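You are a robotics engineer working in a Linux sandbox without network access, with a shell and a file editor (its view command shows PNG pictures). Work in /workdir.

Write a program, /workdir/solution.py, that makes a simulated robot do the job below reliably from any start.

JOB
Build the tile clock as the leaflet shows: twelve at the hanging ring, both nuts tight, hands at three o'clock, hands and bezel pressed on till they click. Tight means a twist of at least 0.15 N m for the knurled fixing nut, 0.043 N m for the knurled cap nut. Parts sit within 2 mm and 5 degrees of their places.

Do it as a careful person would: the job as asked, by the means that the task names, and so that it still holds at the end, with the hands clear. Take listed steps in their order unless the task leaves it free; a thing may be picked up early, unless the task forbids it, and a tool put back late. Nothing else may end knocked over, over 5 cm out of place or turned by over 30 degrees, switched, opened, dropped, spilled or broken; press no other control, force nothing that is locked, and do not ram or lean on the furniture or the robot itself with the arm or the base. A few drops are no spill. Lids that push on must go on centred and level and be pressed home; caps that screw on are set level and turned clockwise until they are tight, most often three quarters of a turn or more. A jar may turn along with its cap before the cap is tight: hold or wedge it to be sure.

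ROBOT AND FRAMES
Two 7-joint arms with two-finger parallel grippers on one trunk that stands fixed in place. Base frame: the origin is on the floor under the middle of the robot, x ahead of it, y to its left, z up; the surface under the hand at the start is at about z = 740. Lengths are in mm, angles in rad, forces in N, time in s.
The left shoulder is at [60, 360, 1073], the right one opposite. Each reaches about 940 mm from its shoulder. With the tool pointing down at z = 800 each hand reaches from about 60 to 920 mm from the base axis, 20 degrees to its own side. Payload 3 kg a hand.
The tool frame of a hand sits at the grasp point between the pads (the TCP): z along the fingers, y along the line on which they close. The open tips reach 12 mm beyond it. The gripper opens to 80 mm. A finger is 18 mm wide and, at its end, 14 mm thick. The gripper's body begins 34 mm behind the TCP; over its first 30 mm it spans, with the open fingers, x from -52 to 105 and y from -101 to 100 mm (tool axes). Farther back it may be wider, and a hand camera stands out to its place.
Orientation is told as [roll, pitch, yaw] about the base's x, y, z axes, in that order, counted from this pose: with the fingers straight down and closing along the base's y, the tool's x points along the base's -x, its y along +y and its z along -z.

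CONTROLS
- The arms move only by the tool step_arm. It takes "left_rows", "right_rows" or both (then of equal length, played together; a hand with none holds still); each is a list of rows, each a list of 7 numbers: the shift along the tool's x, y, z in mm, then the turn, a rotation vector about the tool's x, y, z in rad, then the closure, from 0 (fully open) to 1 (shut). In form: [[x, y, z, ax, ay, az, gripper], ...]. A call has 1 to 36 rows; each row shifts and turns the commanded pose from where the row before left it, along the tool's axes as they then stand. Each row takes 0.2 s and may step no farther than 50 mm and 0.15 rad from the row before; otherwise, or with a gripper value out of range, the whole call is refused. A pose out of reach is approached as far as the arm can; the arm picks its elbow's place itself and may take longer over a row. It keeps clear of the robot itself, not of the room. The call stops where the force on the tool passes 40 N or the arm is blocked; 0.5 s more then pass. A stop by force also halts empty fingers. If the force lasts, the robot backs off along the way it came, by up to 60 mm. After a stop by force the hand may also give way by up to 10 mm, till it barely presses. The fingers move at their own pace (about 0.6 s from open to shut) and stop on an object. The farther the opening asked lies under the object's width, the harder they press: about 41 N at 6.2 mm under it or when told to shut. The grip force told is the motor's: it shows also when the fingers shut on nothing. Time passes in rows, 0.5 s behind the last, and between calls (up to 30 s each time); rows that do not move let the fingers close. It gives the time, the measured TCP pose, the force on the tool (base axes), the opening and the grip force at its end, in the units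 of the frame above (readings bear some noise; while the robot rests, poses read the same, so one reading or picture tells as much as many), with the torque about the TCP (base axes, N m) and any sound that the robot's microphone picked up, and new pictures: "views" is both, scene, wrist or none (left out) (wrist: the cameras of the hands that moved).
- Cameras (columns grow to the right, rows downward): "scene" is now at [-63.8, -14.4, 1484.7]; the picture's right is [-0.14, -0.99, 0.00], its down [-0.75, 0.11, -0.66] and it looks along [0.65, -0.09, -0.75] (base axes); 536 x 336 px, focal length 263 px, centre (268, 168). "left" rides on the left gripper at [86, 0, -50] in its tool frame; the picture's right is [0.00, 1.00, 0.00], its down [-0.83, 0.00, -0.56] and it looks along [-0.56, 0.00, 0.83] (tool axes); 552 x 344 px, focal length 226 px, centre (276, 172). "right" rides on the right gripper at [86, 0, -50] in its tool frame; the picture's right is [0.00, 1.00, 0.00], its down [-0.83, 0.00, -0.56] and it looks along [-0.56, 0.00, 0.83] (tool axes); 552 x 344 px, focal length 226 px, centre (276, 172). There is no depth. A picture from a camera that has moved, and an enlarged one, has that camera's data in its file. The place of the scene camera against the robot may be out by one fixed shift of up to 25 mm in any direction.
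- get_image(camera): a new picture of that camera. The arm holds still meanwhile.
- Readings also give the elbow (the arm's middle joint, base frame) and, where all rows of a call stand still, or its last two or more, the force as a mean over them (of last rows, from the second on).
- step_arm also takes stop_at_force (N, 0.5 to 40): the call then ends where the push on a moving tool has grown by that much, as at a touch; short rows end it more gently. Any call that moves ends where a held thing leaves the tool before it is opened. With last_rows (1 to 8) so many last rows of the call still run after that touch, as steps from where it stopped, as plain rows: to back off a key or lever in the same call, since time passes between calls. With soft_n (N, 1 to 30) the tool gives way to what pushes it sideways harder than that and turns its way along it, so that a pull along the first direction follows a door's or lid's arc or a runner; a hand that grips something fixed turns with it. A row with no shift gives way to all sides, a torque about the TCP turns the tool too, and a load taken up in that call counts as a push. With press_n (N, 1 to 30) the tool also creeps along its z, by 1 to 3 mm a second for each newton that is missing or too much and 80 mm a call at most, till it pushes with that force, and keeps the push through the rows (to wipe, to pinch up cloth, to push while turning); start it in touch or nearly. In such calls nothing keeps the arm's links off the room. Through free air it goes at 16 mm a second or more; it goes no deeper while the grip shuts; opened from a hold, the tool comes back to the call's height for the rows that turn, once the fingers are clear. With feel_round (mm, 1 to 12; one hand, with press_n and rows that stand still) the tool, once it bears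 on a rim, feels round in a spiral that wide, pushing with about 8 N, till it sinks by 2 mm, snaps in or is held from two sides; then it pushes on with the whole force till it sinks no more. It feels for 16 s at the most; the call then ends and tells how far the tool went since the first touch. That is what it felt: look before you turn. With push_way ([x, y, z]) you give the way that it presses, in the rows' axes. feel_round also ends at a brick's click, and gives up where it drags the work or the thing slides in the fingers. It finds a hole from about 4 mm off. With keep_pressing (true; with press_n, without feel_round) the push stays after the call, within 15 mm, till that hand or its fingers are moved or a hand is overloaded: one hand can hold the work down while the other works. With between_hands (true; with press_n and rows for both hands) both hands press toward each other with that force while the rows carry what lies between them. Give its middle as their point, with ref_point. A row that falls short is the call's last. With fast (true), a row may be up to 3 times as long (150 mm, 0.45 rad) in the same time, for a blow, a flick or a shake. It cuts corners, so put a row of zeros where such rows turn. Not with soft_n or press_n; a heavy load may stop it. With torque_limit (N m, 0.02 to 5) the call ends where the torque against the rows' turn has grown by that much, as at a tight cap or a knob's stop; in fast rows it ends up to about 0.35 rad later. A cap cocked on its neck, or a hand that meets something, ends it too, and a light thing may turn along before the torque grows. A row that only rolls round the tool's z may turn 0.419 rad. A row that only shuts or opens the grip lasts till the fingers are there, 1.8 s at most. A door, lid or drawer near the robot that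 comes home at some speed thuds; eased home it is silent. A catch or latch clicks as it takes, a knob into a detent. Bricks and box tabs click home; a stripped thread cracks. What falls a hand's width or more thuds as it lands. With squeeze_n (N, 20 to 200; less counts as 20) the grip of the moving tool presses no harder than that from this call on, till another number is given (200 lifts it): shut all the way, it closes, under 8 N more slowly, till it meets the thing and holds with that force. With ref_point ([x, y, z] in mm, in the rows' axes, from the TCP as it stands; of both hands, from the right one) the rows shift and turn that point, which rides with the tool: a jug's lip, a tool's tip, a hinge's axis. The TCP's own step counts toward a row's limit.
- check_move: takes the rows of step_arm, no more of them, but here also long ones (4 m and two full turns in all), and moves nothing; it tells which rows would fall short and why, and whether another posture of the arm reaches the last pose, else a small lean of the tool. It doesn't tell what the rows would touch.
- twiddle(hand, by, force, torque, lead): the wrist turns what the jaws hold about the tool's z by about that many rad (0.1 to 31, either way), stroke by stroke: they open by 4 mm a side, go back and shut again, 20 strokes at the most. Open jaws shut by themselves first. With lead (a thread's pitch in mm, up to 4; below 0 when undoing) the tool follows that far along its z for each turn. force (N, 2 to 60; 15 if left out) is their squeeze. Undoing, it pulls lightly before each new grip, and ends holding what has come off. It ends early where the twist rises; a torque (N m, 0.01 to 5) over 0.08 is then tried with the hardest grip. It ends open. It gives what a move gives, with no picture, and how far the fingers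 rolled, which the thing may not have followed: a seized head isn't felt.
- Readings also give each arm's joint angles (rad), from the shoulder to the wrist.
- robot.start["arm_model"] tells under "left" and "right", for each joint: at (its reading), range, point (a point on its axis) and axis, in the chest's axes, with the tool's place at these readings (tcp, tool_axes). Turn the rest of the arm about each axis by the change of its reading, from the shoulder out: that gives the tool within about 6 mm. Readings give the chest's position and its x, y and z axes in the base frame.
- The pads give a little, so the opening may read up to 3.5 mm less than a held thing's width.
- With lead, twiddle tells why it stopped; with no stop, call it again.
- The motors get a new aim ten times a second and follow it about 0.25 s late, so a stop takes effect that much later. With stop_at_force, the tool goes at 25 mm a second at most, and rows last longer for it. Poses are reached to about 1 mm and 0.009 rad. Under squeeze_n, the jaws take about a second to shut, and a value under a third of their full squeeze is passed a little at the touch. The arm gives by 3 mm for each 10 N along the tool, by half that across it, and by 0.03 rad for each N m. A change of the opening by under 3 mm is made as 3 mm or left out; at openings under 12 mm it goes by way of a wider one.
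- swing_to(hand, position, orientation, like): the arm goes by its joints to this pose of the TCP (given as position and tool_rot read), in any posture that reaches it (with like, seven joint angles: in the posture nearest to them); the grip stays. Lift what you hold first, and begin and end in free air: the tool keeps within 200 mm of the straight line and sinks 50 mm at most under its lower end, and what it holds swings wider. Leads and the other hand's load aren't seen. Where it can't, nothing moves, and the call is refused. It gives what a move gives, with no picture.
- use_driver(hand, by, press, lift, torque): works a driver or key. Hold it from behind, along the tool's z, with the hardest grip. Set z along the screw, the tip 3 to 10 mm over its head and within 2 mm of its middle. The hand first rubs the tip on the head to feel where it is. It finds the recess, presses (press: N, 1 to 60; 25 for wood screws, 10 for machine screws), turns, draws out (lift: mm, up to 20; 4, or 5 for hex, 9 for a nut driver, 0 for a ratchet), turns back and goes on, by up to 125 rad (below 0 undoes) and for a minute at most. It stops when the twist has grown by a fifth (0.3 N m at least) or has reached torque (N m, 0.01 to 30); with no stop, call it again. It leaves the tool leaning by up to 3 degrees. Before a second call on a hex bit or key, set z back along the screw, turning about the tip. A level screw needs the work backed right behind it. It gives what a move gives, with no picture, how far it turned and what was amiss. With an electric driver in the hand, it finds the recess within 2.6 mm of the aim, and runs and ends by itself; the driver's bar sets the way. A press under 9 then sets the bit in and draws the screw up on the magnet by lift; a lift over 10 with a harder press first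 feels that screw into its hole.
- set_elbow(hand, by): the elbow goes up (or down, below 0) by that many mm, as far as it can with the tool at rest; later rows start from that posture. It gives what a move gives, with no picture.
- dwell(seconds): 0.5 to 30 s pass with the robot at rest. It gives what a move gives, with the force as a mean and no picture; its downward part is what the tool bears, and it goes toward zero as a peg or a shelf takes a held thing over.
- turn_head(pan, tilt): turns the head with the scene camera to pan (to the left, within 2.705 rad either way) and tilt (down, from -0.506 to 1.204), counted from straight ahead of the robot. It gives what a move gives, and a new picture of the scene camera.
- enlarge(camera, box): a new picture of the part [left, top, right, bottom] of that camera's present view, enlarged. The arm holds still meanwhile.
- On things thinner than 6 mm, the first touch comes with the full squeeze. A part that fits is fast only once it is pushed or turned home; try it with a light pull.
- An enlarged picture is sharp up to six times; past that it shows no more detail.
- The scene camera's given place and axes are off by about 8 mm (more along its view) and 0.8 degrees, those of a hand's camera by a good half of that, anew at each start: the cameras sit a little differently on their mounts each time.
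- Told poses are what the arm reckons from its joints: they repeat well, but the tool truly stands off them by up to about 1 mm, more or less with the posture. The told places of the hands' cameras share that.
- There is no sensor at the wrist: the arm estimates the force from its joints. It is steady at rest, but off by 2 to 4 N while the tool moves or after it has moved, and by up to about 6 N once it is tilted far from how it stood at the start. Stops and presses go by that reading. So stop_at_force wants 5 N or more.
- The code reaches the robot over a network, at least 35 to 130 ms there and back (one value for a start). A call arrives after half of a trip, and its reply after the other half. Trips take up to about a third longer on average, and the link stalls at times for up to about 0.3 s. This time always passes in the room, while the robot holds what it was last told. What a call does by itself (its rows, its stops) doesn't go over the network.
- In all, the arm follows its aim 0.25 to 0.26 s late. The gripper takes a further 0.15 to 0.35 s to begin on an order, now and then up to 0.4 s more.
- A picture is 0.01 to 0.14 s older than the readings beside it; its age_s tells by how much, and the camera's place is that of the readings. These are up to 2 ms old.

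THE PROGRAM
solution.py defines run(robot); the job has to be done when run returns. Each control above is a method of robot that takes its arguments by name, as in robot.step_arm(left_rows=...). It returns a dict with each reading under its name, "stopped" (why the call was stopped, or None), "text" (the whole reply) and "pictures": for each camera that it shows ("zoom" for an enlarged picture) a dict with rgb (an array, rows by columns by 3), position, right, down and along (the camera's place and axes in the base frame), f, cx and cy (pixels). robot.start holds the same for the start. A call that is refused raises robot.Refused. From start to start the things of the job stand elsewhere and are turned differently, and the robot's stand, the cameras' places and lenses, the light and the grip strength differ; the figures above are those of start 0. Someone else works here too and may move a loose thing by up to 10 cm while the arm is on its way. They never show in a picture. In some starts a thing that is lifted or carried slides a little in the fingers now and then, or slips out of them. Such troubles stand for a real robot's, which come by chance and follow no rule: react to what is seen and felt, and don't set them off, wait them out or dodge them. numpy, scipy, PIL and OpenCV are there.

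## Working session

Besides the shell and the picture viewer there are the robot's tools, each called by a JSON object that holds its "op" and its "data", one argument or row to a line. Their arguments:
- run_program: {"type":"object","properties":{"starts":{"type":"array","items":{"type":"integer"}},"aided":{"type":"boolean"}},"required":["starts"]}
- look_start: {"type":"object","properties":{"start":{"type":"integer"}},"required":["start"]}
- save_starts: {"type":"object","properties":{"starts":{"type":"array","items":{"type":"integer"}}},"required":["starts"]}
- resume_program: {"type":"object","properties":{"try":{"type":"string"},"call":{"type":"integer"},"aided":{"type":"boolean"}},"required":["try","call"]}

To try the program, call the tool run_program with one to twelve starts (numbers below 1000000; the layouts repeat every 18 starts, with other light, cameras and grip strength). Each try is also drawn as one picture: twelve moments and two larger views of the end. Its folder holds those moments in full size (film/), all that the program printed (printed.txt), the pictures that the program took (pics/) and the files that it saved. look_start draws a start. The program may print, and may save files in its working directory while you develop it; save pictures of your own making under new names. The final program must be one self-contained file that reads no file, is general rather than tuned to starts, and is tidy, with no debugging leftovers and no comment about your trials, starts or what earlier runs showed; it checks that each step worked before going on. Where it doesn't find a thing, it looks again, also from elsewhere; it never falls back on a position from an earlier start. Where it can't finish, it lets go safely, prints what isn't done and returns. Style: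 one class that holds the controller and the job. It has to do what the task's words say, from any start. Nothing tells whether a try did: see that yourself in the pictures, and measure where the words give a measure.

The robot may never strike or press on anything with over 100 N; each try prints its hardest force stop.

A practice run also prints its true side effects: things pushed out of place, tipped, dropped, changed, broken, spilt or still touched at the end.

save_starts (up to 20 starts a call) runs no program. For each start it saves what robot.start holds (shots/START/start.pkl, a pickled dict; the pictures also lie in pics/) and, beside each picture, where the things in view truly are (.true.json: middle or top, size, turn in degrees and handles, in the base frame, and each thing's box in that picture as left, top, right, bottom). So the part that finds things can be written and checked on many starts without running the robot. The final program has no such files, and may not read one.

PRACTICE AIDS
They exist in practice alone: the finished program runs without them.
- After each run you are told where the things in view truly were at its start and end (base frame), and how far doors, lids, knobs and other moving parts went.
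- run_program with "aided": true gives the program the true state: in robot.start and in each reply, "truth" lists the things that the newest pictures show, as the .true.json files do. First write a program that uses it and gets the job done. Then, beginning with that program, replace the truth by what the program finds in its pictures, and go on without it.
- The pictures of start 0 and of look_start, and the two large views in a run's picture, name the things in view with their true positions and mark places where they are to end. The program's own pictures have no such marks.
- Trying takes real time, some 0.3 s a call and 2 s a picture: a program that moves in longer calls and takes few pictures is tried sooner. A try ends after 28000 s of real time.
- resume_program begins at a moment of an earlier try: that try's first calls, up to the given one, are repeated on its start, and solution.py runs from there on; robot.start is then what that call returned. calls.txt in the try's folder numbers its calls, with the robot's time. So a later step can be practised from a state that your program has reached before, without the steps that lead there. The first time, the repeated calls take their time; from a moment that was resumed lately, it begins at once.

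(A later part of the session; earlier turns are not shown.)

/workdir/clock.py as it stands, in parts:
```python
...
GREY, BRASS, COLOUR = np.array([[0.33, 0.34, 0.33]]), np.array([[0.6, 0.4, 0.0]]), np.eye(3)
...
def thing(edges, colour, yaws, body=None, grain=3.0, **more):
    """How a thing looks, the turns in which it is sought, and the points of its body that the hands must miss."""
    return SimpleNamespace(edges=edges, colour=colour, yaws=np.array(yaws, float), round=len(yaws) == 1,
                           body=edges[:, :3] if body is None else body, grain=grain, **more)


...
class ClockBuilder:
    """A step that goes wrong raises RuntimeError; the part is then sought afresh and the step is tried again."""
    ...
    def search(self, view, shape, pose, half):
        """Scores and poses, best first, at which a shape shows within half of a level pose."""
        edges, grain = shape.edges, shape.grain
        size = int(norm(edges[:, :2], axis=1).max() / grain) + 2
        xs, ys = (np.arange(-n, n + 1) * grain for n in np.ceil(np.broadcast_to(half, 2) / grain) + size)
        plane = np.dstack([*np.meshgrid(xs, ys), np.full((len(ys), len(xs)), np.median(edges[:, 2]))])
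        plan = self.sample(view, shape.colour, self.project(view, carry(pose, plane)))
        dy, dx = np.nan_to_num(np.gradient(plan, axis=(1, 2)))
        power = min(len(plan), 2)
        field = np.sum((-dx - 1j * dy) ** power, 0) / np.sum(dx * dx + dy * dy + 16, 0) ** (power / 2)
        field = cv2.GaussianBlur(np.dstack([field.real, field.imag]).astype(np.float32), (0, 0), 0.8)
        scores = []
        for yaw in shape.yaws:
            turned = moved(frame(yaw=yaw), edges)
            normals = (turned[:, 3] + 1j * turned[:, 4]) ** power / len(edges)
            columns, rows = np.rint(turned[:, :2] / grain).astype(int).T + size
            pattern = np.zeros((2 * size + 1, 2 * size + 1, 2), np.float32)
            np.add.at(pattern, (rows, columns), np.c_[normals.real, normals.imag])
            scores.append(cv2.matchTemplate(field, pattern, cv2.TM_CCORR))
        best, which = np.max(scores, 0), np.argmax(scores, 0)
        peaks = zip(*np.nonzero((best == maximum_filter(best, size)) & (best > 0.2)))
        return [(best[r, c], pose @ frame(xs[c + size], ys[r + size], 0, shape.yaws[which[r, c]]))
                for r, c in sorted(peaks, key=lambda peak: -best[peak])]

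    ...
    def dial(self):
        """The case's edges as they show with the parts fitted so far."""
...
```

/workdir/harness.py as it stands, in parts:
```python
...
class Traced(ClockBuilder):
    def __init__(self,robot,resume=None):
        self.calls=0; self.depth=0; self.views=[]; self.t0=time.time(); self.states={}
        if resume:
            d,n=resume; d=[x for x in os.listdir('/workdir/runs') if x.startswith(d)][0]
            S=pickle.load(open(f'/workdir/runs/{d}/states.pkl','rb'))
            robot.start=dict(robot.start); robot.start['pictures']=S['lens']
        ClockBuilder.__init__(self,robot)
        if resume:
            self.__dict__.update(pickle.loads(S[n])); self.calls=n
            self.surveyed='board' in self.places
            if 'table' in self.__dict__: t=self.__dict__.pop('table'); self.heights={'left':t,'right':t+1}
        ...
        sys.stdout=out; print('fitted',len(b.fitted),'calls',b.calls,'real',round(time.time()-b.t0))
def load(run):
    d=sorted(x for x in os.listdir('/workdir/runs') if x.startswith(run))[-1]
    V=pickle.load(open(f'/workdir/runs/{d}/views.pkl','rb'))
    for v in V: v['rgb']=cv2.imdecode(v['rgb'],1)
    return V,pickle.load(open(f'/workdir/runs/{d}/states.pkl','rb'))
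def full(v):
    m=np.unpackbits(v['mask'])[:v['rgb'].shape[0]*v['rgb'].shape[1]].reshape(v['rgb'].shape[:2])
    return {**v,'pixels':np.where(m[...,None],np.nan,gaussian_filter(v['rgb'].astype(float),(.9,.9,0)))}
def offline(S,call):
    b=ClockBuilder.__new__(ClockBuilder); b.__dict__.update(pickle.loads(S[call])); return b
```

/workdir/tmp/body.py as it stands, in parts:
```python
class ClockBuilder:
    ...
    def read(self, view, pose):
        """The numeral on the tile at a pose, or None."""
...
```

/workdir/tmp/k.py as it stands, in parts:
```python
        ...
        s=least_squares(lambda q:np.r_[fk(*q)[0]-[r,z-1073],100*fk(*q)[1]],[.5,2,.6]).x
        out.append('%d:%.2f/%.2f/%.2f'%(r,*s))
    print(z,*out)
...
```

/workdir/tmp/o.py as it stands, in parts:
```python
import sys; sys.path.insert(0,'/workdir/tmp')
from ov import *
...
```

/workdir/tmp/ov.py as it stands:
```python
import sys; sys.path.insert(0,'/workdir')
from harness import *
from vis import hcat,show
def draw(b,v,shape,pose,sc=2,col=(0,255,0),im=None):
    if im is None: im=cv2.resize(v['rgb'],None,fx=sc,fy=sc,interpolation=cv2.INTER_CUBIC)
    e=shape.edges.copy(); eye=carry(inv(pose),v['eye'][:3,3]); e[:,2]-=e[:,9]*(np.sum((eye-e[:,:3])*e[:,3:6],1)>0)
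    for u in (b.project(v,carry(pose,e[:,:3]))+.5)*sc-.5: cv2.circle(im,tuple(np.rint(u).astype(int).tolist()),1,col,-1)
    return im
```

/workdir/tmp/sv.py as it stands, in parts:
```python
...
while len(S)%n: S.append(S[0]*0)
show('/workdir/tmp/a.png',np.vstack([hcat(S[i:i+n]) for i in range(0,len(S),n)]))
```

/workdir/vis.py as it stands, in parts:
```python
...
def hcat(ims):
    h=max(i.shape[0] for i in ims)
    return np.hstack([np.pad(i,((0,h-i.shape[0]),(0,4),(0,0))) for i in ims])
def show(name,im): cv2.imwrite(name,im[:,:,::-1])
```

{"op": "run_program", "data": {
  "starts": [2,3,4,5,6,7,8,9]
}}

```text
start 2: the program ran to its end; ended at 351 s after 248 calls; force stops 0; side effects: none; picture: runs/040_start2/film.png
truly, at the start (base frame, mm): round walnut clock case middle [639.0, -22.0, 770.0], turned -96.0 degrees; hour one tile middle [593.0, -185.0, 745.0], turned -83.0 degrees; hour two tile middle [494.0, -235.0, 745.0], turned -113.0 degrees; hour three tile middle [697.0, 157.0, 745.0], turned 37.0 degrees; hour four tile middle [684.0, -179.0, 745.0], turned -91.0 degrees; hour five tile middle [867.0, -308.0, 745.0], turned 18.0 degrees; hour six tile middle [803.0, 156.0, 745.0], turned -86.0 degrees; hour seven tile middle [720.0, -243.0, 745.0], turned -89.0 degrees; hour eight tile middle [779.0, 247.0, 745.0], turned -43.0 degrees; hour nine tile middle [757.0, -310.0, 745.0], turned -103.0 degrees; hour ten tile middle [627.0, 243.0, 745.0], turned 141.0 degrees; hour eleven tile middle [519.0, 150.0, 745.0], turned -91.0 degrees; hour twelve tile middle [703.0, 252.0, 745.0], turned -9.0 degrees; blue centre disc middle [738.0, 446.0, 760.0], turned -111.0 degrees; thick steel washer middle [709.0, 390.0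, 758.0], turned -111.0 degrees; knurled fixing nut middle [754.0, 373.0, 757.0], turned -111.0 degrees
truly, at the end (base frame, mm): round walnut clock case middle [639.0, -22.0, 770.0], turned -96.0 degrees; hour one tile middle [593.0, -185.0, 745.0], turned -83.0 degrees; hour two tile middle [494.0, -235.0, 745.0], turned -113.0 degrees; hour three tile middle [697.0, 157.0, 745.0], turned 37.0 degrees; hour four tile middle [684.0, -179.0, 745.0], turned -91.0 degrees; hour five tile middle [867.0, -308.0, 745.0], turned 18.0 degrees; hour six tile middle [803.0, 156.0, 745.0], turned -86.0 degrees; hour seven tile middle [720.0, -243.0, 745.0], turned -89.0 degrees; hour eight tile middle [779.0, 247.0, 745.0], turned -43.0 degrees; hour nine tile middle [757.0, -310.0, 745.0], turned -103.0 degrees; hour ten tile middle [627.0, 243.0, 745.0], turned 141.0 degrees; hour eleven tile middle [519.0, 150.0, 745.0], turned -91.0 degrees; hour twelve tile middle [703.0, 252.0, 745.0], turned -9.0 degrees; blue centre disc middle [738.0, 446.0, 760.0], turned -111.0 degrees; thick steel washer middle [709.0, 390.0, 758.0], turned -111.0 degrees; knurled fixing nut middle [754.0, 373.0, 757.0], turned -111.0 degrees
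fitted 0 calls 248 real 248

start 3: the program ran to its end; ended at 1389 s after 873 calls; force stops 0; side effects: none; picture: runs/040_start3/film.png
truly, at the start (base frame, mm): round walnut clock case middle [648.0, -83.0, 770.0], turned -87.0 degrees; hour one tile middle [443.0, -149.0, 745.0], turned -79.0 degrees; hour two tile middle [499.0, -248.0, 745.0], turned -126.0 degrees; hour three tile middle [698.0, 100.0, 745.0], turned -90.0 degrees; hour four tile middle [692.0, -241.0, 745.0], turned 10.0 degrees; hour five tile middle [817.0, -341.0, 745.0], turned 160.0 degrees; hour six tile middle [828.0, 98.0, 745.0], turned -65.0 degrees; hour seven tile middle [771.0, -257.0, 745.0], turned -112.0 degrees; hour eight tile middle [814.0, 206.0, 745.0], turned -91.0 degrees; hour nine tile middle [683.0, -320.0, 745.0], turned 96.0 degrees; hour ten tile middle [557.0, 200.0, 745.0], turned -125.0 degrees; hour eleven tile middle [581.0, 100.0, 745.0], turned -41.0 degrees; hour twelve tile middle [739.0, 172.0, 745.0], turned -91.0 degrees; blue centre disc middle [520.0, 385.0, 760.0], turned -87.0 degrees; thick steel washer middle [515.0, 323.0, 758.0], turned -87.0 degrees; knurled fixing nut middle [563.0, 325.0, 757.0], turned -87.0 degrees
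truly, at the end (base frame, mm): round walnut clock case middle [692.0, -112.0, 770.0], turned -88.0 degrees; hour one tile middle [733.0, -143.0, 765.0], turned -118.0 degrees; hour two tile middle [711.0, -168.0, 765.0], turned -148.0 degrees; hour three tile middle [679.0, -178.0, 765.0], turned -178.0 degrees; hour four tile middle [645.0, -170.0, 765.0], turned 152.0 degrees; hour five tile middle [621.0, -147.0, 765.0], turned 122.0 degrees; hour six tile middle [611.0, -115.0, 765.0], turned 92.0 degrees; hour seven tile middle [618.0, -82.0, 765.0], turned 62.0 degrees; hour eight tile middle [642.0, -58.0, 765.0], turned 32.0 degrees; hour nine tile middle [674.0, -48.0, 765.0], turned 2.0 degrees; hour ten tile middle [706.0, -55.0, 765.0], turned -28.0 degrees; hour eleven tile middle [731.0, -78.0, 765.0], turned -58.0 degrees; hour twelve tile middle [741.0, -110.0, 765.0], turned -88.0 degrees; blue centre disc middle [676.0, -113.0, 768.0], turned -148.0 degrees; thick steel washer middle [676.0, -113.0, 773.0], turned -111.0 degrees; knurled fixing nut middle [676.0, -113.0, 778.0], turned -124.0 degrees
fitted 15 calls 873 real 1335

start 4: the program ran to its end; ended at 1083 s after 728 calls; force stops 2, the hardest at 44 N; side effects: none; picture: runs/040_start4/film.png
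truly, at the start (base frame, mm): round walnut clock case middle [665.0, -48.0, 770.0], turned -89.0 degrees; hour one tile middle [475.0, -174.0, 745.0], turned 21.0 degrees; hour two tile middle [397.0, -302.0, 745.0], turned 85.0 degrees; hour three tile middle [622.0, 119.0, 745.0], turned 172.0 degrees; hour four tile middle [621.0, -230.0, 745.0], turned -86.0 degrees; hour five tile middle [734.0, -388.0, 745.0], turned -8.0 degrees; hour six tile middle [695.0, 102.0, 745.0], turned -96.0 degrees; hour seven tile middle [735.0, -215.0, 745.0], turned -110.0 degrees; hour eight tile middle [747.0, 184.0, 745.0], turned -123.0 degrees; hour nine tile middle [640.0, -314.0, 745.0], turned -36.0 degrees; hour ten tile middle [507.0, 159.0, 745.0], turned 39.0 degrees; hour eleven tile middle [418.0, 46.0, 745.0], turned 33.0 degrees; hour twelve tile middle [647.0, 199.0, 745.0], turned -86.0 degrees; blue centre disc middle [595.0, 330.0, 760.0], turned -92.0 degrees; thick steel washer middle [585.0, 268.0, 758.0], turned -92.0 degrees; knurled fixing nut middle [633.0, 266.0, 757.0], turned -92.0 degrees
truly, at the end (base frame, mm): round walnut clock case middle [737.0, -65.0, 770.0], turned -97.0 degrees; hour one tile middle [772.0, -102.0, 765.0], turned -127.0 degrees; hour two tile middle [746.0, -123.0, 765.0], turned -157.0 degrees; hour three tile middle [713.0, -127.0, 765.0], turned 173.0 degrees; hour four tile middle [682.0, -114.0, 765.0], turned 143.0 degrees; hour five tile middle [661.0, -88.0, 765.0], turned 113.0 degrees; hour six tile middle [657.0, -55.0, 765.0], turned 83.0 degrees; hour seven tile middle [669.0, -24.0, 765.0], turned 53.0 degrees; hour eight tile middle [695.0, -4.0, 765.0], turned 23.0 degrees; hour nine tile middle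 [728.0, 1.0, 765.0], turned -7.0 degrees; hour ten tile middle [760.0, -11.0, 765.0], turned -37.0 degrees; hour eleven tile middle [780.0, -38.0, 765.0], turned -67.0 degrees; hour twelve tile middle [785.0, -71.0, 765.0], turned -97.0 degrees; blue centre disc middle [721.0, -63.0, 768.0], turned -164.0 degrees; knurled fixing nut middle [721.0, -63.0, 778.0], turned -132.0 degrees; gilt bezel ring middle [458.0, -63.0, 748.0], turned -175.0 degrees
fitted 15 calls 728 real 1005

start 5: the program ran to its end; ended at 1058 s after 697 calls; force stops 0; side effects: none; picture: runs/040_start5/film.png
truly, at the start (base frame, mm): round walnut clock case middle [631.0, -77.0, 770.0], turned -96.0 degrees; hour one tile middle [534.0, -247.0, 745.0], turned -73.0 degrees; hour two tile middle [462.0, -325.0, 745.0], turned 45.0 degrees; hour three tile middle [692.0, 88.0, 745.0], turned -114.0 degrees; hour four tile middle [648.0, -253.0, 745.0], turned -115.0 degrees; hour five tile middle [731.0, -339.0, 745.0], turned -64.0 degrees; hour six tile middle [774.0, 109.0, 745.0], turned -174.0 degrees; hour seven tile middle [732.0, -247.0, 745.0], turned -84.0 degrees; hour eight tile middle [820.0, 196.0, 745.0], turned -18.0 degrees; hour nine tile middle [619.0, -336.0, 745.0], turned 11.0 degrees; hour ten tile middle [521.0, 235.0, 745.0], turned -5.0 degrees; hour eleven tile middle [572.0, 94.0, 745.0], turned -86.0 degrees; hour twelve tile middle [714.0, 185.0, 745.0], turned -102.0 degrees; blue centre disc middle [682.0, 353.0, 760.0], turned -84.0 degrees; thick steel washer middle [681.0, 291.0, 758.0], turned -84.0 degrees; knurled fixing nut middle [729.0, 296.0, 757.0], turned -84.0 degrees
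truly, at the end (base frame, mm): round walnut clock case middle [627.0, -76.0, 770.0], turned -96.0 degrees; hour one tile middle [663.0, -112.0, 765.0], turned -126.0 degrees; hour two tile middle [638.0, -133.0, 765.0], turned -155.0 degrees; hour three tile middle [605.0, -139.0, 765.0], turned 174.0 degrees; hour four tile middle [573.0, -128.0, 765.0], turned 144.0 degrees; hour five tile middle [552.0, -101.0, 765.0], turned 115.0 degrees; hour six tile middle [547.0, -68.0, 765.0], turned 85.0 degrees; hour seven tile middle [559.0, -37.0, 765.0], turned 54.0 degrees; hour eight tile middle [585.0, -15.0, 765.0], turned 24.0 degrees; hour nine tile middle [617.0, -10.0, 765.0], turned -6.0 degrees; hour ten tile middle [649.0, -22.0, 765.0], turned -36.0 degrees; hour eleven tile middle [670.0, -47.0, 765.0], turned -66.0 degrees; hour twelve tile middle [675.0, -81.0, 765.0], turned -96.0 degrees; blue centre disc middle [611.0, -74.0, 768.0], turned -161.0 degrees; thick steel washer middle [611.0, -74.0, 773.0], turned -117.0 degrees; knurled fixing nut middle [611.0, -74.0, 778.0], turned -115.0 degrees
fitted 15 calls 697 real 1006

start 6: the program ran to its end; ended at 806 s after 646 calls; force stops 4, the hardest at 45 N; side effects: none; picture: runs/040_start6/film.png
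truly, at the start (base frame, mm): round walnut clock case middle [602.0, -61.0, 770.0], turned -93.0 degrees; hour one tile middle [404.0, -183.0, 745.0], turned 32.0 degrees; hour two tile middle [590.0, -357.0, 745.0], turned -34.0 degrees; hour three tile middle [640.0, 123.0, 745.0], turned -110.0 degrees; hour four tile middle [629.0, -245.0, 745.0], turned -93.0 degrees; hour five tile middle [817.0, -306.0, 745.0], turned -85.0 degrees; hour six tile middle [744.0, 153.0, 745.0], turned -90.0 degrees; hour seven tile middle [709.0, -264.0, 745.0], turned -112.0 degrees; hour eight tile middle [724.0, 232.0, 745.0], turned 165.0 degrees; hour nine tile middle [693.0, -338.0, 745.0], turned 105.0 degrees; hour ten tile middle [496.0, 237.0, 745.0], turned 12.0 degrees; hour eleven tile middle [561.0, 112.0, 745.0], turned -71.0 degrees; hour twelve tile middle [574.0, 216.0, 745.0], turned -12.0 degrees; blue centre disc middle [558.0, 371.0, 760.0], turned -83.0 degrees; thick steel washer middle [557.0, 309.0, 758.0], turned -83.0 degrees; knurled fixing nut middle [605.0, 314.0, 757.0], turned -83.0 degrees
truly, at the end (base frame, mm): round walnut clock case middle [598.0, -59.0, 770.0], turned -93.0 degrees; hour one tile middle [637.0, -93.0, 765.0], turned -124.0 degrees; hour two tile middle [613.0, -116.0, 765.0], turned -153.0 degrees; hour three tile middle [579.0, -123.0, 765.0], turned 177.0 degrees; hour four tile middle [547.0, -113.0, 765.0], turned 147.0 degrees; hour five tile middle [525.0, -87.0, 765.0], turned 118.0 degrees; hour six tile middle [517.0, -54.0, 765.0], turned 87.0 degrees; hour seven tile middle [529.0, -22.0, 765.0], turned 57.0 degrees; hour eight tile middle [553.0, 0.0, 765.0], turned 27.0 degrees; hour nine tile middle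 [586.0, 7.0, 765.0], turned -3.0 degrees; hour ten tile middle [618.0, -4.0, 765.0], turned -33.0 degrees; hour eleven tile middle [641.0, -29.0, 765.0], turned -63.0 degrees; hour twelve tile middle [647.0, -61.0, 765.0], turned -93.0 degrees; blue centre disc middle [582.0, -58.0, 768.0], turned -153.0 degrees; thick steel washer middle [461.0, 62.0, 741.0], turned -119.0 degrees; knurled fixing nut middle [605.0, 314.0, 757.0], turned -83.0 degrees
fitted 13 calls 646 real 701

start 7: the program ran to its end; ended at 227 s after 166 calls; force stops 0; side effects: none; picture: runs/040_start7/film.png
truly, at the start (base frame, mm): round walnut clock case middle [623.0, -71.0, 770.0], turned -96.0 degrees; hour one tile middle [444.0, -199.0, 745.0], turned -106.0 degrees; hour two tile middle [451.0, -332.0, 745.0], turned -74.0 degrees; hour three tile middle [675.0, 101.0, 745.0], turned -70.0 degrees; hour four tile middle [600.0, -237.0, 745.0], turned -109.0 degrees; hour five tile middle [838.0, -285.0, 745.0], turned -62.0 degrees; hour six tile middle [766.0, 106.0, 745.0], turned 58.0 degrees; hour seven tile middle [689.0, -245.0, 745.0], turned -90.0 degrees; hour eight tile middle [729.0, 218.0, 745.0], turned 65.0 degrees; hour nine tile middle [616.0, -356.0, 745.0], turned 173.0 degrees; hour ten tile middle [378.0, 75.0, 745.0], turned -87.0 degrees; hour eleven tile middle [593.0, 104.0, 745.0], turned -79.0 degrees; hour twelve tile middle [587.0, 223.0, 745.0], turned 146.0 degrees; blue centre disc middle [488.0, 383.0, 760.0], turned -95.0 degrees; thick steel washer middle [475.0, 322.0, 758.0], turned -95.0 degrees; knurled fixing nut middle [523.0, 318.0, 757.0], turned -95.0 degrees
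truly, at the end (base frame, mm): round walnut clock case middle [623.0, -71.0, 770.0], turned -96.0 degrees; hour one tile middle [444.0, -199.0, 745.0], turned -106.0 degrees; hour two tile middle [451.0, -332.0, 745.0], turned -74.0 degrees; hour three tile middle [675.0, 101.0, 745.0], turned -70.0 degrees; hour four tile middle [600.0, -237.0, 745.0], turned -109.0 degrees; hour five tile middle [838.0, -285.0, 745.0], turned -62.0 degrees; hour six tile middle [766.0, 106.0, 745.0], turned 58.0 degrees; hour seven tile middle [689.0, -245.0, 745.0], turned -90.0 degrees; hour eight tile middle [729.0, 218.0, 745.0], turned 65.0 degrees; hour nine tile middle [616.0, -356.0, 745.0], turned 173.0 degrees; hour ten tile middle [378.0, 75.0, 745.0], turned -87.0 degrees; hour eleven tile middle [593.0, 104.0, 745.0], turned -79.0 degrees; hour twelve tile middle [587.0, 223.0, 745.0], turned 146.0 degrees; blue centre disc middle [488.0, 383.0, 760.0], turned -95.0 degrees; short spade hand middle [585.0, 389.0, 760.0], turned -5.0 degrees; long spade hand middle [614.0, 349.0, 760.0], turned -95.0 degrees
fitted 0 calls 166 real 172

start 8: the program ran to its end; ended at 211 s after 147 calls; force stops 0; side effects: none; picture: runs/040_start8/film.png
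truly, at the start (base frame, mm): round walnut clock case middle [648.0, -59.0, 770.0], turned -89.0 degrees; hour one tile middle [444.0, -120.0, 745.0], turned 27.0 degrees; hour two tile middle [540.0, -441.0, 745.0], turned 56.0 degrees; hour three tile middle [644.0, 110.0, 745.0], turned -95.0 degrees; hour four tile middle [633.0, -226.0, 745.0], turned -126.0 degrees; hour five tile middle [852.0, -346.0, 745.0], turned -21.0 degrees; hour six tile middle [738.0, 98.0, 745.0], turned -76.0 degrees; hour seven tile middle [719.0, -241.0, 745.0], turned -63.0 degrees; hour eight tile middle [742.0, 178.0, 745.0], turned -92.0 degrees; hour nine tile middle [646.0, -354.0, 745.0], turned -80.0 degrees; hour ten tile middle [365.0, 27.0, 745.0], turned 43.0 degrees; hour eleven tile middle [466.0, -20.0, 745.0], turned -66.0 degrees; hour twelve tile middle [667.0, 188.0, 745.0], turned -119.0 degrees; blue centre disc middle [602.0, 328.0, 760.0], turned -74.0 degrees; thick steel washer middle [612.0, 266.0, 758.0], turned -74.0 degrees; knurled fixing nut middle [658.0, 279.0, 757.0], turned -74.0 degrees
truly, at the end (base frame, mm): round walnut clock case middle [648.0, -59.0, 770.0], turned -89.0 degrees; hour one tile middle [444.0, -120.0, 745.0], turned 27.0 degrees; hour two tile middle [540.0, -441.0, 745.0], turned 56.0 degrees; hour three tile middle [644.0, 110.0, 745.0], turned -95.0 degrees; hour four tile middle [633.0, -226.0, 745.0], turned -126.0 degrees; hour five tile middle [852.0, -346.0, 745.0], turned -21.0 degrees; hour six tile middle [738.0, 98.0, 745.0], turned -76.0 degrees; hour seven tile middle [719.0, -241.0, 745.0], turned -63.0 degrees; hour eight tile middle [742.0, 178.0, 745.0], turned -92.0 degrees; hour nine tile middle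 [646.0, -354.0, 745.0], turned -80.0 degrees; hour ten tile middle [365.0, 27.0, 745.0], turned 43.0 degrees; hour eleven tile middle [466.0, -20.0, 745.0], turned -66.0 degrees; hour twelve tile middle [667.0, 188.0, 745.0], turned -119.0 degrees; blue centre disc middle [602.0, 328.0, 760.0], turned -74.0 degrees; thick steel washer middle [612.0, 266.0, 758.0], turned -74.0 degrees; knurled fixing nut middle [658.0, 279.0, 757.0], turned -74.0 degrees
fitted 0 calls 147 real 153

start 9: the program ran to its end; ended at 231 s after 165 calls; force stops 0; side effects: none; picture: runs/040_start9/film.png
truly, at the start (base frame, mm): round walnut clock case middle [746.0, -56.0, 770.0], turned -92.0 degrees; hour one tile middle [563.0, -222.0, 745.0], turned -88.0 degrees; hour two tile middle [575.0, -304.0, 745.0], turned 88.0 degrees; hour three tile middle [747.0, 125.0, 745.0], turned -100.0 degrees; hour four tile middle [755.0, -234.0, 745.0], turned -122.0 degrees; hour five tile middle [851.0, -373.0, 745.0], turned -72.0 degrees; hour six tile middle [826.0, 113.0, 745.0], turned -65.0 degrees; hour seven tile middle [861.0, -248.0, 745.0], turned -88.0 degrees; hour eight tile middle [827.0, 208.0, 745.0], turned -121.0 degrees; hour nine tile middle [739.0, -324.0, 745.0], turned -68.0 degrees; hour ten tile middle [544.0, 177.0, 745.0], turned -62.0 degrees; hour eleven tile middle [510.0, 44.0, 745.0], turned 91.0 degrees; hour twelve tile middle [676.0, 105.0, 745.0], turned -88.0 degrees; blue centre disc middle [757.0, 355.0, 760.0], turned -75.0 degrees; thick steel washer middle [766.0, 293.0, 758.0], turned -75.0 degrees; knurled fixing nut middle [812.0, 306.0, 757.0], turned -75.0 degrees
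truly, at the end (base frame, mm): round walnut clock case middle [746.0, -56.0, 770.0], turned -92.0 degrees; hour one tile middle [563.0, -222.0, 745.0], turned -88.0 degrees; hour two tile middle [575.0, -304.0, 745.0], turned 88.0 degrees; hour three tile middle [747.0, 125.0, 745.0], turned -100.0 degrees; hour four tile middle [755.0, -234.0, 745.0], turned -122.0 degrees; hour five tile middle [851.0, -373.0, 745.0], turned -72.0 degrees; hour six tile middle [826.0, 113.0, 745.0], turned -65.0 degrees; hour seven tile middle [861.0, -248.0, 745.0], turned -88.0 degrees; hour eight tile middle [827.0, 208.0, 745.0], turned -121.0 degrees; hour nine tile middle [739.0, -324.0, 745.0], turned -68.0 degrees; hour ten tile middle [544.0, 177.0, 745.0], turned -62.0 degrees; hour eleven tile middle [510.0, 44.0, 745.0], turned 91.0 degrees; hour twelve tile middle [676.0, 105.0, 745.0], turned -88.0 degrees; blue centre disc middle [757.0, 355.0, 760.0], turned -75.0 degrees; thick steel washer middle [766.0, 293.0, 758.0], turned -75.0 degrees; knurled fixing nut middle [812.0, 306.0, 757.0], turned -75.0 degrees
fitted 0 calls 165 real 172
```

```bash
cd /workdir; for d in $(ls -d runs/04*); do echo "$d $(tail -2 $d/log.txt | tr '\n' ' ' | cut -c1-200)"; grep -E '^[A-Za-z ]+: ' $d/log.txt | grep -v 'Not done' | cut -c1-150; done
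```

```text
runs/040_start2 Not done: XII, III, VI, IX, I, II, IIII, V, VII, VIII, X, XI, disc, washer, fixing nut, bezel, hour hand, minute hand, cap nut END calls 248 views 84 real 248 fitted 0 
XII: too few views of the dial
XII: too few views of the dial
XII: too few views of the dial
XII: too few views of the dial
XII: too few views of the dial
XII: too few views of the dial
runs/040_start3 Not done: bezel, hour hand, minute hand, cap nut END calls 873 views 226 real 1335 fitted 15 
III: stopped in row 16 (left hand): the held thing left the tool; the commanded pose is now the measured one
washer: the washer does not go in
washer: the washer is not where it was
fixing nut: stopped in row 3 (left hand): the held thing left the tool; the commanded pose is now the measured one
bezel: the case is not where it was
bezel: the case is not where it was
bezel: the case is not where it was
bezel: the case is not where it was
bezel: the case is not where it was
bezel: the case is not where it was
runs/040_start4 Not done: bezel, hour hand, minute hand, cap nut END calls 728 views 182 real 1005 fitted 15 
VIII: stopped in row 8 (left hand): the held thing left the tool; the commanded pose is now the measured one
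bezel: the case is not where it was
bezel: the case is not where it was
bezel: stopped in row 11 (right hand): the force on the tool passed its limit at 42 N (the readings are from after the stop); the commanded pose is no
bezel: the case is not where it was
bezel: the case is not where it was
bezel: stopped in row 12 (right hand): the force on the tool passed its limit at 44 N (the readings are from after the stop); the commanded pose is no
runs/040_start5 Not done: bezel, hour hand, minute hand, cap nut END calls 697 views 184 real 1006 fitted 15 
washer: the washer does not sit right
bezel: the case is not where it was
bezel: the case is not where it was
bezel: the case is not where it was
bezel: the case is not where it was
bezel: the case is not where it was
bezel: the case is not where it was
runs/040_start6 Not done: washer, fixing nut, bezel, hour hand, minute hand, cap nut END calls 646 views 187 real 701 fitted 13 
XII: the XII is not where it was
II: the II does not sit right
II: stopped in row 6 (right hand): the force on the tool passed its limit at 40 N (the readings are from after the stop); the commanded pose is now th
washer: the washer does not go in
washer: the washer is not where it was
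washer: the washer is not where it was
washer: the washer is not where it was
washer: the washer is not where it was
washer: the grip on the washer is wrong
runs/040_start7 Not done: XII, III, VI, IX, I, II, IIII, V, VII, VIII, X, XI, disc, washer, fixing nut, bezel, hour hand, minute hand, cap nut END calls 166 views 48 real 172 fitted 0 
XII: too few views of the dial
XII: too few views of the dial
XII: too few views of the dial
XII: too few views of the dial
XII: too few views of the dial
XII: too few views of the dial
runs/040_start8 Not done: XII, III, VI, IX, I, II, IIII, V, VII, VIII, X, XI, disc, washer, fixing nut, bezel, hour hand, minute hand, cap nut END calls 147 views 48 real 153 fitted 0 
XII: too few views of the dial
XII: too few views of the dial
XII: too few views of the dial
XII: too few views of the dial
XII: too few views of the dial
XII: too few views of the dial
runs/040_start9 Not done: XII, III, VI, IX, I, II, IIII, V, VII, VIII, X, XI, disc, washer, fixing nut, bezel, hour hand, minute hand, cap nut END calls 165 views 48 real 172 fitted 0 
XII: too few views of the dial
XII: too few views of the dial
XII: too few views of the dial
XII: too few views of the dial
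XII: too few views of the dial
XII: too few views of the dial
```

```bash
cd /workdir; for s in 2 7 8 9; do echo == $s; head -42 runs/040_start$s/log.txt | grep -v travel | cut -c1-140 | head -24; done
```

```text
== 2
#0 t0 r0 L build
 #0 t0 r0 L survey
  #0 t0 r0 L find [case leaflet]
   #5 t9 r5 L scan [case leaflet] False
    #6 t9 r5 L recognise case (630.6 -24.2 764.0|-0.0|0.0 0.0) False
       fit [v1] case 0.75 (629.8 -23.0 764.4|-0.0|-0.3 -0.1) d (-0.8 1.2 0.4|-0.0|-0.3 -0.1)
       fit [v1] case 0.75 (629.8 -23.0 764.4|-0.0|-0.3 -0.1) d (-0.8 1.2 0.4|-0.0|-0.3 -0.1)
      fit [v1] shape 0.80 (628.2 -20.9 767.3|-6.2|0.0 -0.0) d (-1.9 1.9 2.9|-0.2|0.0 -0.0)
      fit [v1] shape 0.81 (628.2 -20.9 767.3|-6.2|0.0 -0.0) d (-2.0 1.8 2.9|2.6|0.0 -0.0)
      fit [v1] shape 0.78 (628.2 -20.9 767.3|-6.2|0.0 -0.0) d (-1.8 2.0 2.9|-3.1|0.0 -0.0)
     identify v1 case
     -> case
    -> []
   -> []
  #9 t14 r9 R calibrate
   fit [v2] shape 1.00 (626.6 -19.1 764.9|-6.6|0.4 0.0) d (1.2 0.1 -2.4|-0.4|0.4 0.0)
   fit [v3] shape 0.99 (622.5 -17.1 764.8|-6.7|-0.2 0.3) d (-1.6 1.7 -2.6|-0.4|-0.2 0.3)
   fit [v4] shape 0.99 (624.9 -22.8 764.9|-6.6|0.2 -0.3) d (1.5 -0.7 -2.4|-0.4|0.2 -0.3)
   fit [v5] shape 0.99 (624.6 -22.0 765.8|-6.4|0.3 -0.4) d (1.1 -1.5 -1.5|-0.2|0.3 -0.4)
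   fit [v6] shape 1.00 (626.4 -19.9 764.0|-6.6|0.3 0.0) d (1.2 0.8 -3.3|-0.4|0.3 0.0)
   fit [v7] shape 0.98 (626.5 -20.2 764.7|-6.6|0.4 0.1) d (1.3 0.6 -2.6|-0.4|0.4 0.1)
   mount [ 2.6  -1.72 -0.79  0.25 -0.32 -0.24] (623.5 -19.9 764.0|-6.6|0.0 0.0)
  #28 t42 r30 L calibrate
   !! calibrate too few views of the dial (604.2 -6.0 840.5|-34.0|0.0 0.0) [0.56, 0.627, 0.035, 1.792, -0.031, 0.724, 0.019] 
== 7
#0 t0 r0 L build
 #0 t0 r0 L survey
  #0 t0 r0 L find [case leaflet]
   #4 t6 r3 L scan [case leaflet] False
    #5 t6 r3 L recognise case (597.0 -61.3 764.0|-0.0|0.0 0.0) False
       fit [v1] case 0.74 (594.7 -63.3 763.7|0.0|0.8 -0.2) d (-2.3 -2.0 -0.3|0.0|0.8 -0.2)
       fit [v1] case 0.64 (594.5 -62.8 763.8|0.0|0.6 -0.4) d (-2.5 -4.5 -0.2|0.0|0.6 -0.4)
      fit [v1] shape 0.94 (596.8 -68.7 757.2|-6.5|0.0 0.0) d (2.7 -5.2 -6.5|-0.5|0.0 0.0)
      fit [v1] shape 0.94 (596.8 -68.7 757.2|-6.5|0.0 0.0) d (2.9 -5.0 -6.5|2.4|0.0 0.0)
      fit [v1] shape 0.93 (596.7 -68.6 757.5|-6.4|0.0 0.0) d (2.3 -5.2 -6.2|-3.3|0.0 0.0)
     identify v1 case
     -> case
    -> []
   -> []
  #8 t10 r7 R calibrate
   !! calibrate too few views of the dial (574.9 -80.0 832.1|28.6|-0.1 0.4) [0.506, 0.482, -0.007, 2.077, 0.003, 0.59, -0.003] 
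XII: too few views of the dial
 #25 t34 r27 R survey
  #25 t34 r27 R find [case leaflet]
   #31 t43 r33 L scan [case leaflet] False
    #32 t43 r33 L recognise case (597.0 -61.1 764.0|-0.0|0.0 0.0) False
       fit [v9] case 0.77 (594.9 -63.7 763.7|0.0|0.8 -0.1) d (-2.1 -2.6 -0.3|0.0|0.8 -0.1)
       fit [v9] case 0.92 (595.3 -64.4 763.5|-0.0|1.0 0.3) d (1.3 -0.3 -0.5|-0.0|1.0 0.3)
      fit [v9] shape 0.92 (596.9 -68.8 757.4|-6.5|0.0 0.0) d (2.1 -4.2 -6.1|-0.5|0.0 0.0)
== 8
#0 t0 r0 L build
 #0 t0 r0 L survey
  #0 t0 r0 L find [case leaflet]
   #3 t5 r3 L scan [case leaflet] False
    #4 t5 r3 L recognise case (624.2 -56.7 764.0|-0.0|0.0 0.0) False
       fit [v1] case 1.00 (622.9 -56.0 764.2|0.0|-0.2 0.1) d (-1.3 0.7 0.2|0.0|-0.2 0.1)
       fit [v1] case 1.00 (622.9 -56.0 764.2|0.0|-0.2 0.1) d (-1.3 0.7 0.2|0.0|-0.2 0.1)
      fit [v1] shape 0.92 (622.5 -55.6 764.8|1.0|0.0 0.0) d (-0.4 0.4 0.5|-0.0|0.0 0.0)
      fit [v1] shape 0.93 (622.5 -55.6 764.8|1.0|0.0 0.0) d (-0.4 0.3 0.5|2.8|0.0 0.0)
      fit [v1] shape 0.92 (622.5 -55.6 764.8|1.0|0.0 0.0) d (-0.3 0.4 0.5|-2.9|0.0 0.0)
     identify v1 case
     -> case
    -> []
   -> []
  #7 t10 r7 R calibrate
   !! calibrate too few views of the dial (601.6 -67.1 839.8|28.4|0.1 -0.1) [0.499, 0.529, -0.003, 1.967, 0.005, 0.644, -0.003] 
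XII: too few views of the dial
 #22 t30 r25 R survey
  #22 t30 r25 R find [case leaflet]
   #27 t38 r29 L scan [case leaflet] False
    #28 t38 r30 L recognise case (624.7 -55.5 764.0|-0.0|0.0 0.0) False
       fit [v9] case 1.00 (623.3 -56.1 764.3|0.0|-0.2 0.1) d (-1.4 -0.6 0.3|0.0|-0.2 0.1)
       fit [v9] case 1.00 (623.3 -56.1 764.3|0.0|-0.2 0.1) d (-1.4 -0.6 0.3|0.0|-0.2 0.1)
      fit [v9] shape 0.85 (622.9 -55.7 764.9|1.0|0.0 0.0) d (-0.4 0.4 0.6|0.0|0.0 0.0)
== 9
#0 t0 r0 L build
 #0 t0 r0 L survey
  #0 t0 r0 L find [case leaflet]
   #3 t5 r3 L scan [case leaflet] False
    #4 t5 r4 L recognise case (725.4 -41.9 764.0|-0.0|0.0 0.0) False
       fit [v1] case 0.66 (724.2 -41.3 763.9|0.0|-0.1 0.2) d (-1.2 0.6 -0.1|0.0|-0.1 0.2)
       fit [v1] case 0.66 (724.2 -41.3 763.9|0.0|-0.1 0.2) d (1.8 0.6 -0.1|0.0|-0.1 0.2)
      fit [v1] shape 1.00 (730.1 -51.4 754.2|-1.3|0.0 0.0) d (6.4 -9.8 -9.7|1.7|0.0 0.0)
      fit [v1] shape 0.39 (724.4 -41.9 763.4|-3.0|-0.0 0.0) d (0.2 -0.6 -0.5|2.9|-0.0 0.0)
      fit [v1] shape 1.00 (730.1 -51.4 754.2|-1.3|0.0 0.0) d (5.9 -10.1 -9.7|-1.2|0.0 0.0)
     identify v1 case
     -> case
    -> []
   -> []
  #7 t10 r7 R calibrate
   !! calibrate too few views of the dial (708.7 -61.2 829.5|24.6|0.1 0.0) [0.431, 0.808, 0.0, 1.494, 0.003, 0.84, 0.0] 
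XII: too few views of the dial
 #23 t31 r24 R survey
  #23 t31 r24 R find [case leaflet]
   #30 t42 r31 L scan [case leaflet] False
    #31 t42 r32 L recognise case (726.2 -42.7 764.0|-0.0|0.0 0.0) False
       fit [v9] case 0.72 (724.7 -40.9 763.9|-0.0|0.0 0.2) d (-1.5 1.8 -0.1|-0.0|0.0 0.2)
       fit [v9] case 0.73 (724.7 -40.9 764.0|-0.0|0.0 0.2) d (1.5 -1.2 -0.0|-0.0|0.0 0.2)
      fit [v9] shape 1.00 (730.7 -51.5 753.7|-1.3|0.0 0.0) d (6.5 -10.3 -10.3|1.7|0.0 0.0)
```

```bash
cd /workdir; python3 - <<'EOF'
s=open('harness.py').read()
s=s.replace("d=sorted(x for x in os.listdir('/workdir/runs') if x.startswith(run))[-1]","d=rundir(run)")
s=s.replace("d=[x for x in os.listdir('/workdir/runs') if x.startswith(d)][0]","d=rundir(d)")
s=s.replace("def load(run):","""def rundir(run):
    if '_' in run and 'start' not in run: run=run.replace('_','_start')
    L=sorted(os.listdir('/workdir/runs'))
    return run if run in L else [x for x in L if x.startswith(run)][-1]
def load(run):""")
open('harness.py','w').write(s)
EOF
cat > tmp/t1.py <<'EOF'
import sys; sys.path.insert(0,'/workdir/tmp')
from ov import *
import inspect,textwrap
src=textwrap.dedent(inspect.getsource(ClockBuilder.search)).replace('best > 0.2','best > 0.02'); exec(src); ClockBuilder.search=search
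ims=[]
for run,ids in (('040_2',range(2,14)),('040_7',range(2,8)),('040_8',range(2,8)),('040_9',range(2,8)),('040_3',range(2,8))):
    V,S=load(run)
    out=[]
    for i in ids:
        v=full(V[i]); b=offline(S,v['call']-1); case=b.places['case']; d=b.dial()
        r=b.search(v,thing(d.edges,BRASS,[0],grain=1.5),case,25)
        out.append('%.2f/%.2f'%(r[0][0],r[1][0] if len(r)>1 else 0) if r else '-')
    print(run,out); ims.append(V[ids[-6]]['rgb'])
show('/workdir/tmp/a.png',np.vstack([hcat(ims[:3]),hcat(ims[2:])]))
EOF
python3 tmp/t1.py
```

```text
040_2 ['0.55/0.00', '0.53/0.00', '0.58/0.00', '0.56/0.00', '0.54/0.00', '0.48/0.00', '0.16/0.00', '0.12/0.00', '0.13/0.00', '0.10/0.00', '0.20/0.00', '0.10/0.00']
040_7 ['0.12/0.00', '0.10/0.00', '0.12/0.00', '0.12/0.00', '0.13/0.00', '0.12/0.00']
040_8 ['0.09/0.00', '0.10/0.00', '0.13/0.00', '0.14/0.00', '0.12/0.00', '0.13/0.00']
040_9 ['0.13/0.00', '0.10/0.00', '0.12/0.00', '0.16/0.00', '0.13/0.00', '0.12/0.00']
040_3 ['0.54/0.00', '0.50/0.00', '0.53/0.00', '0.36/0.00', '0.57/0.00', '0.45/0.00']
```

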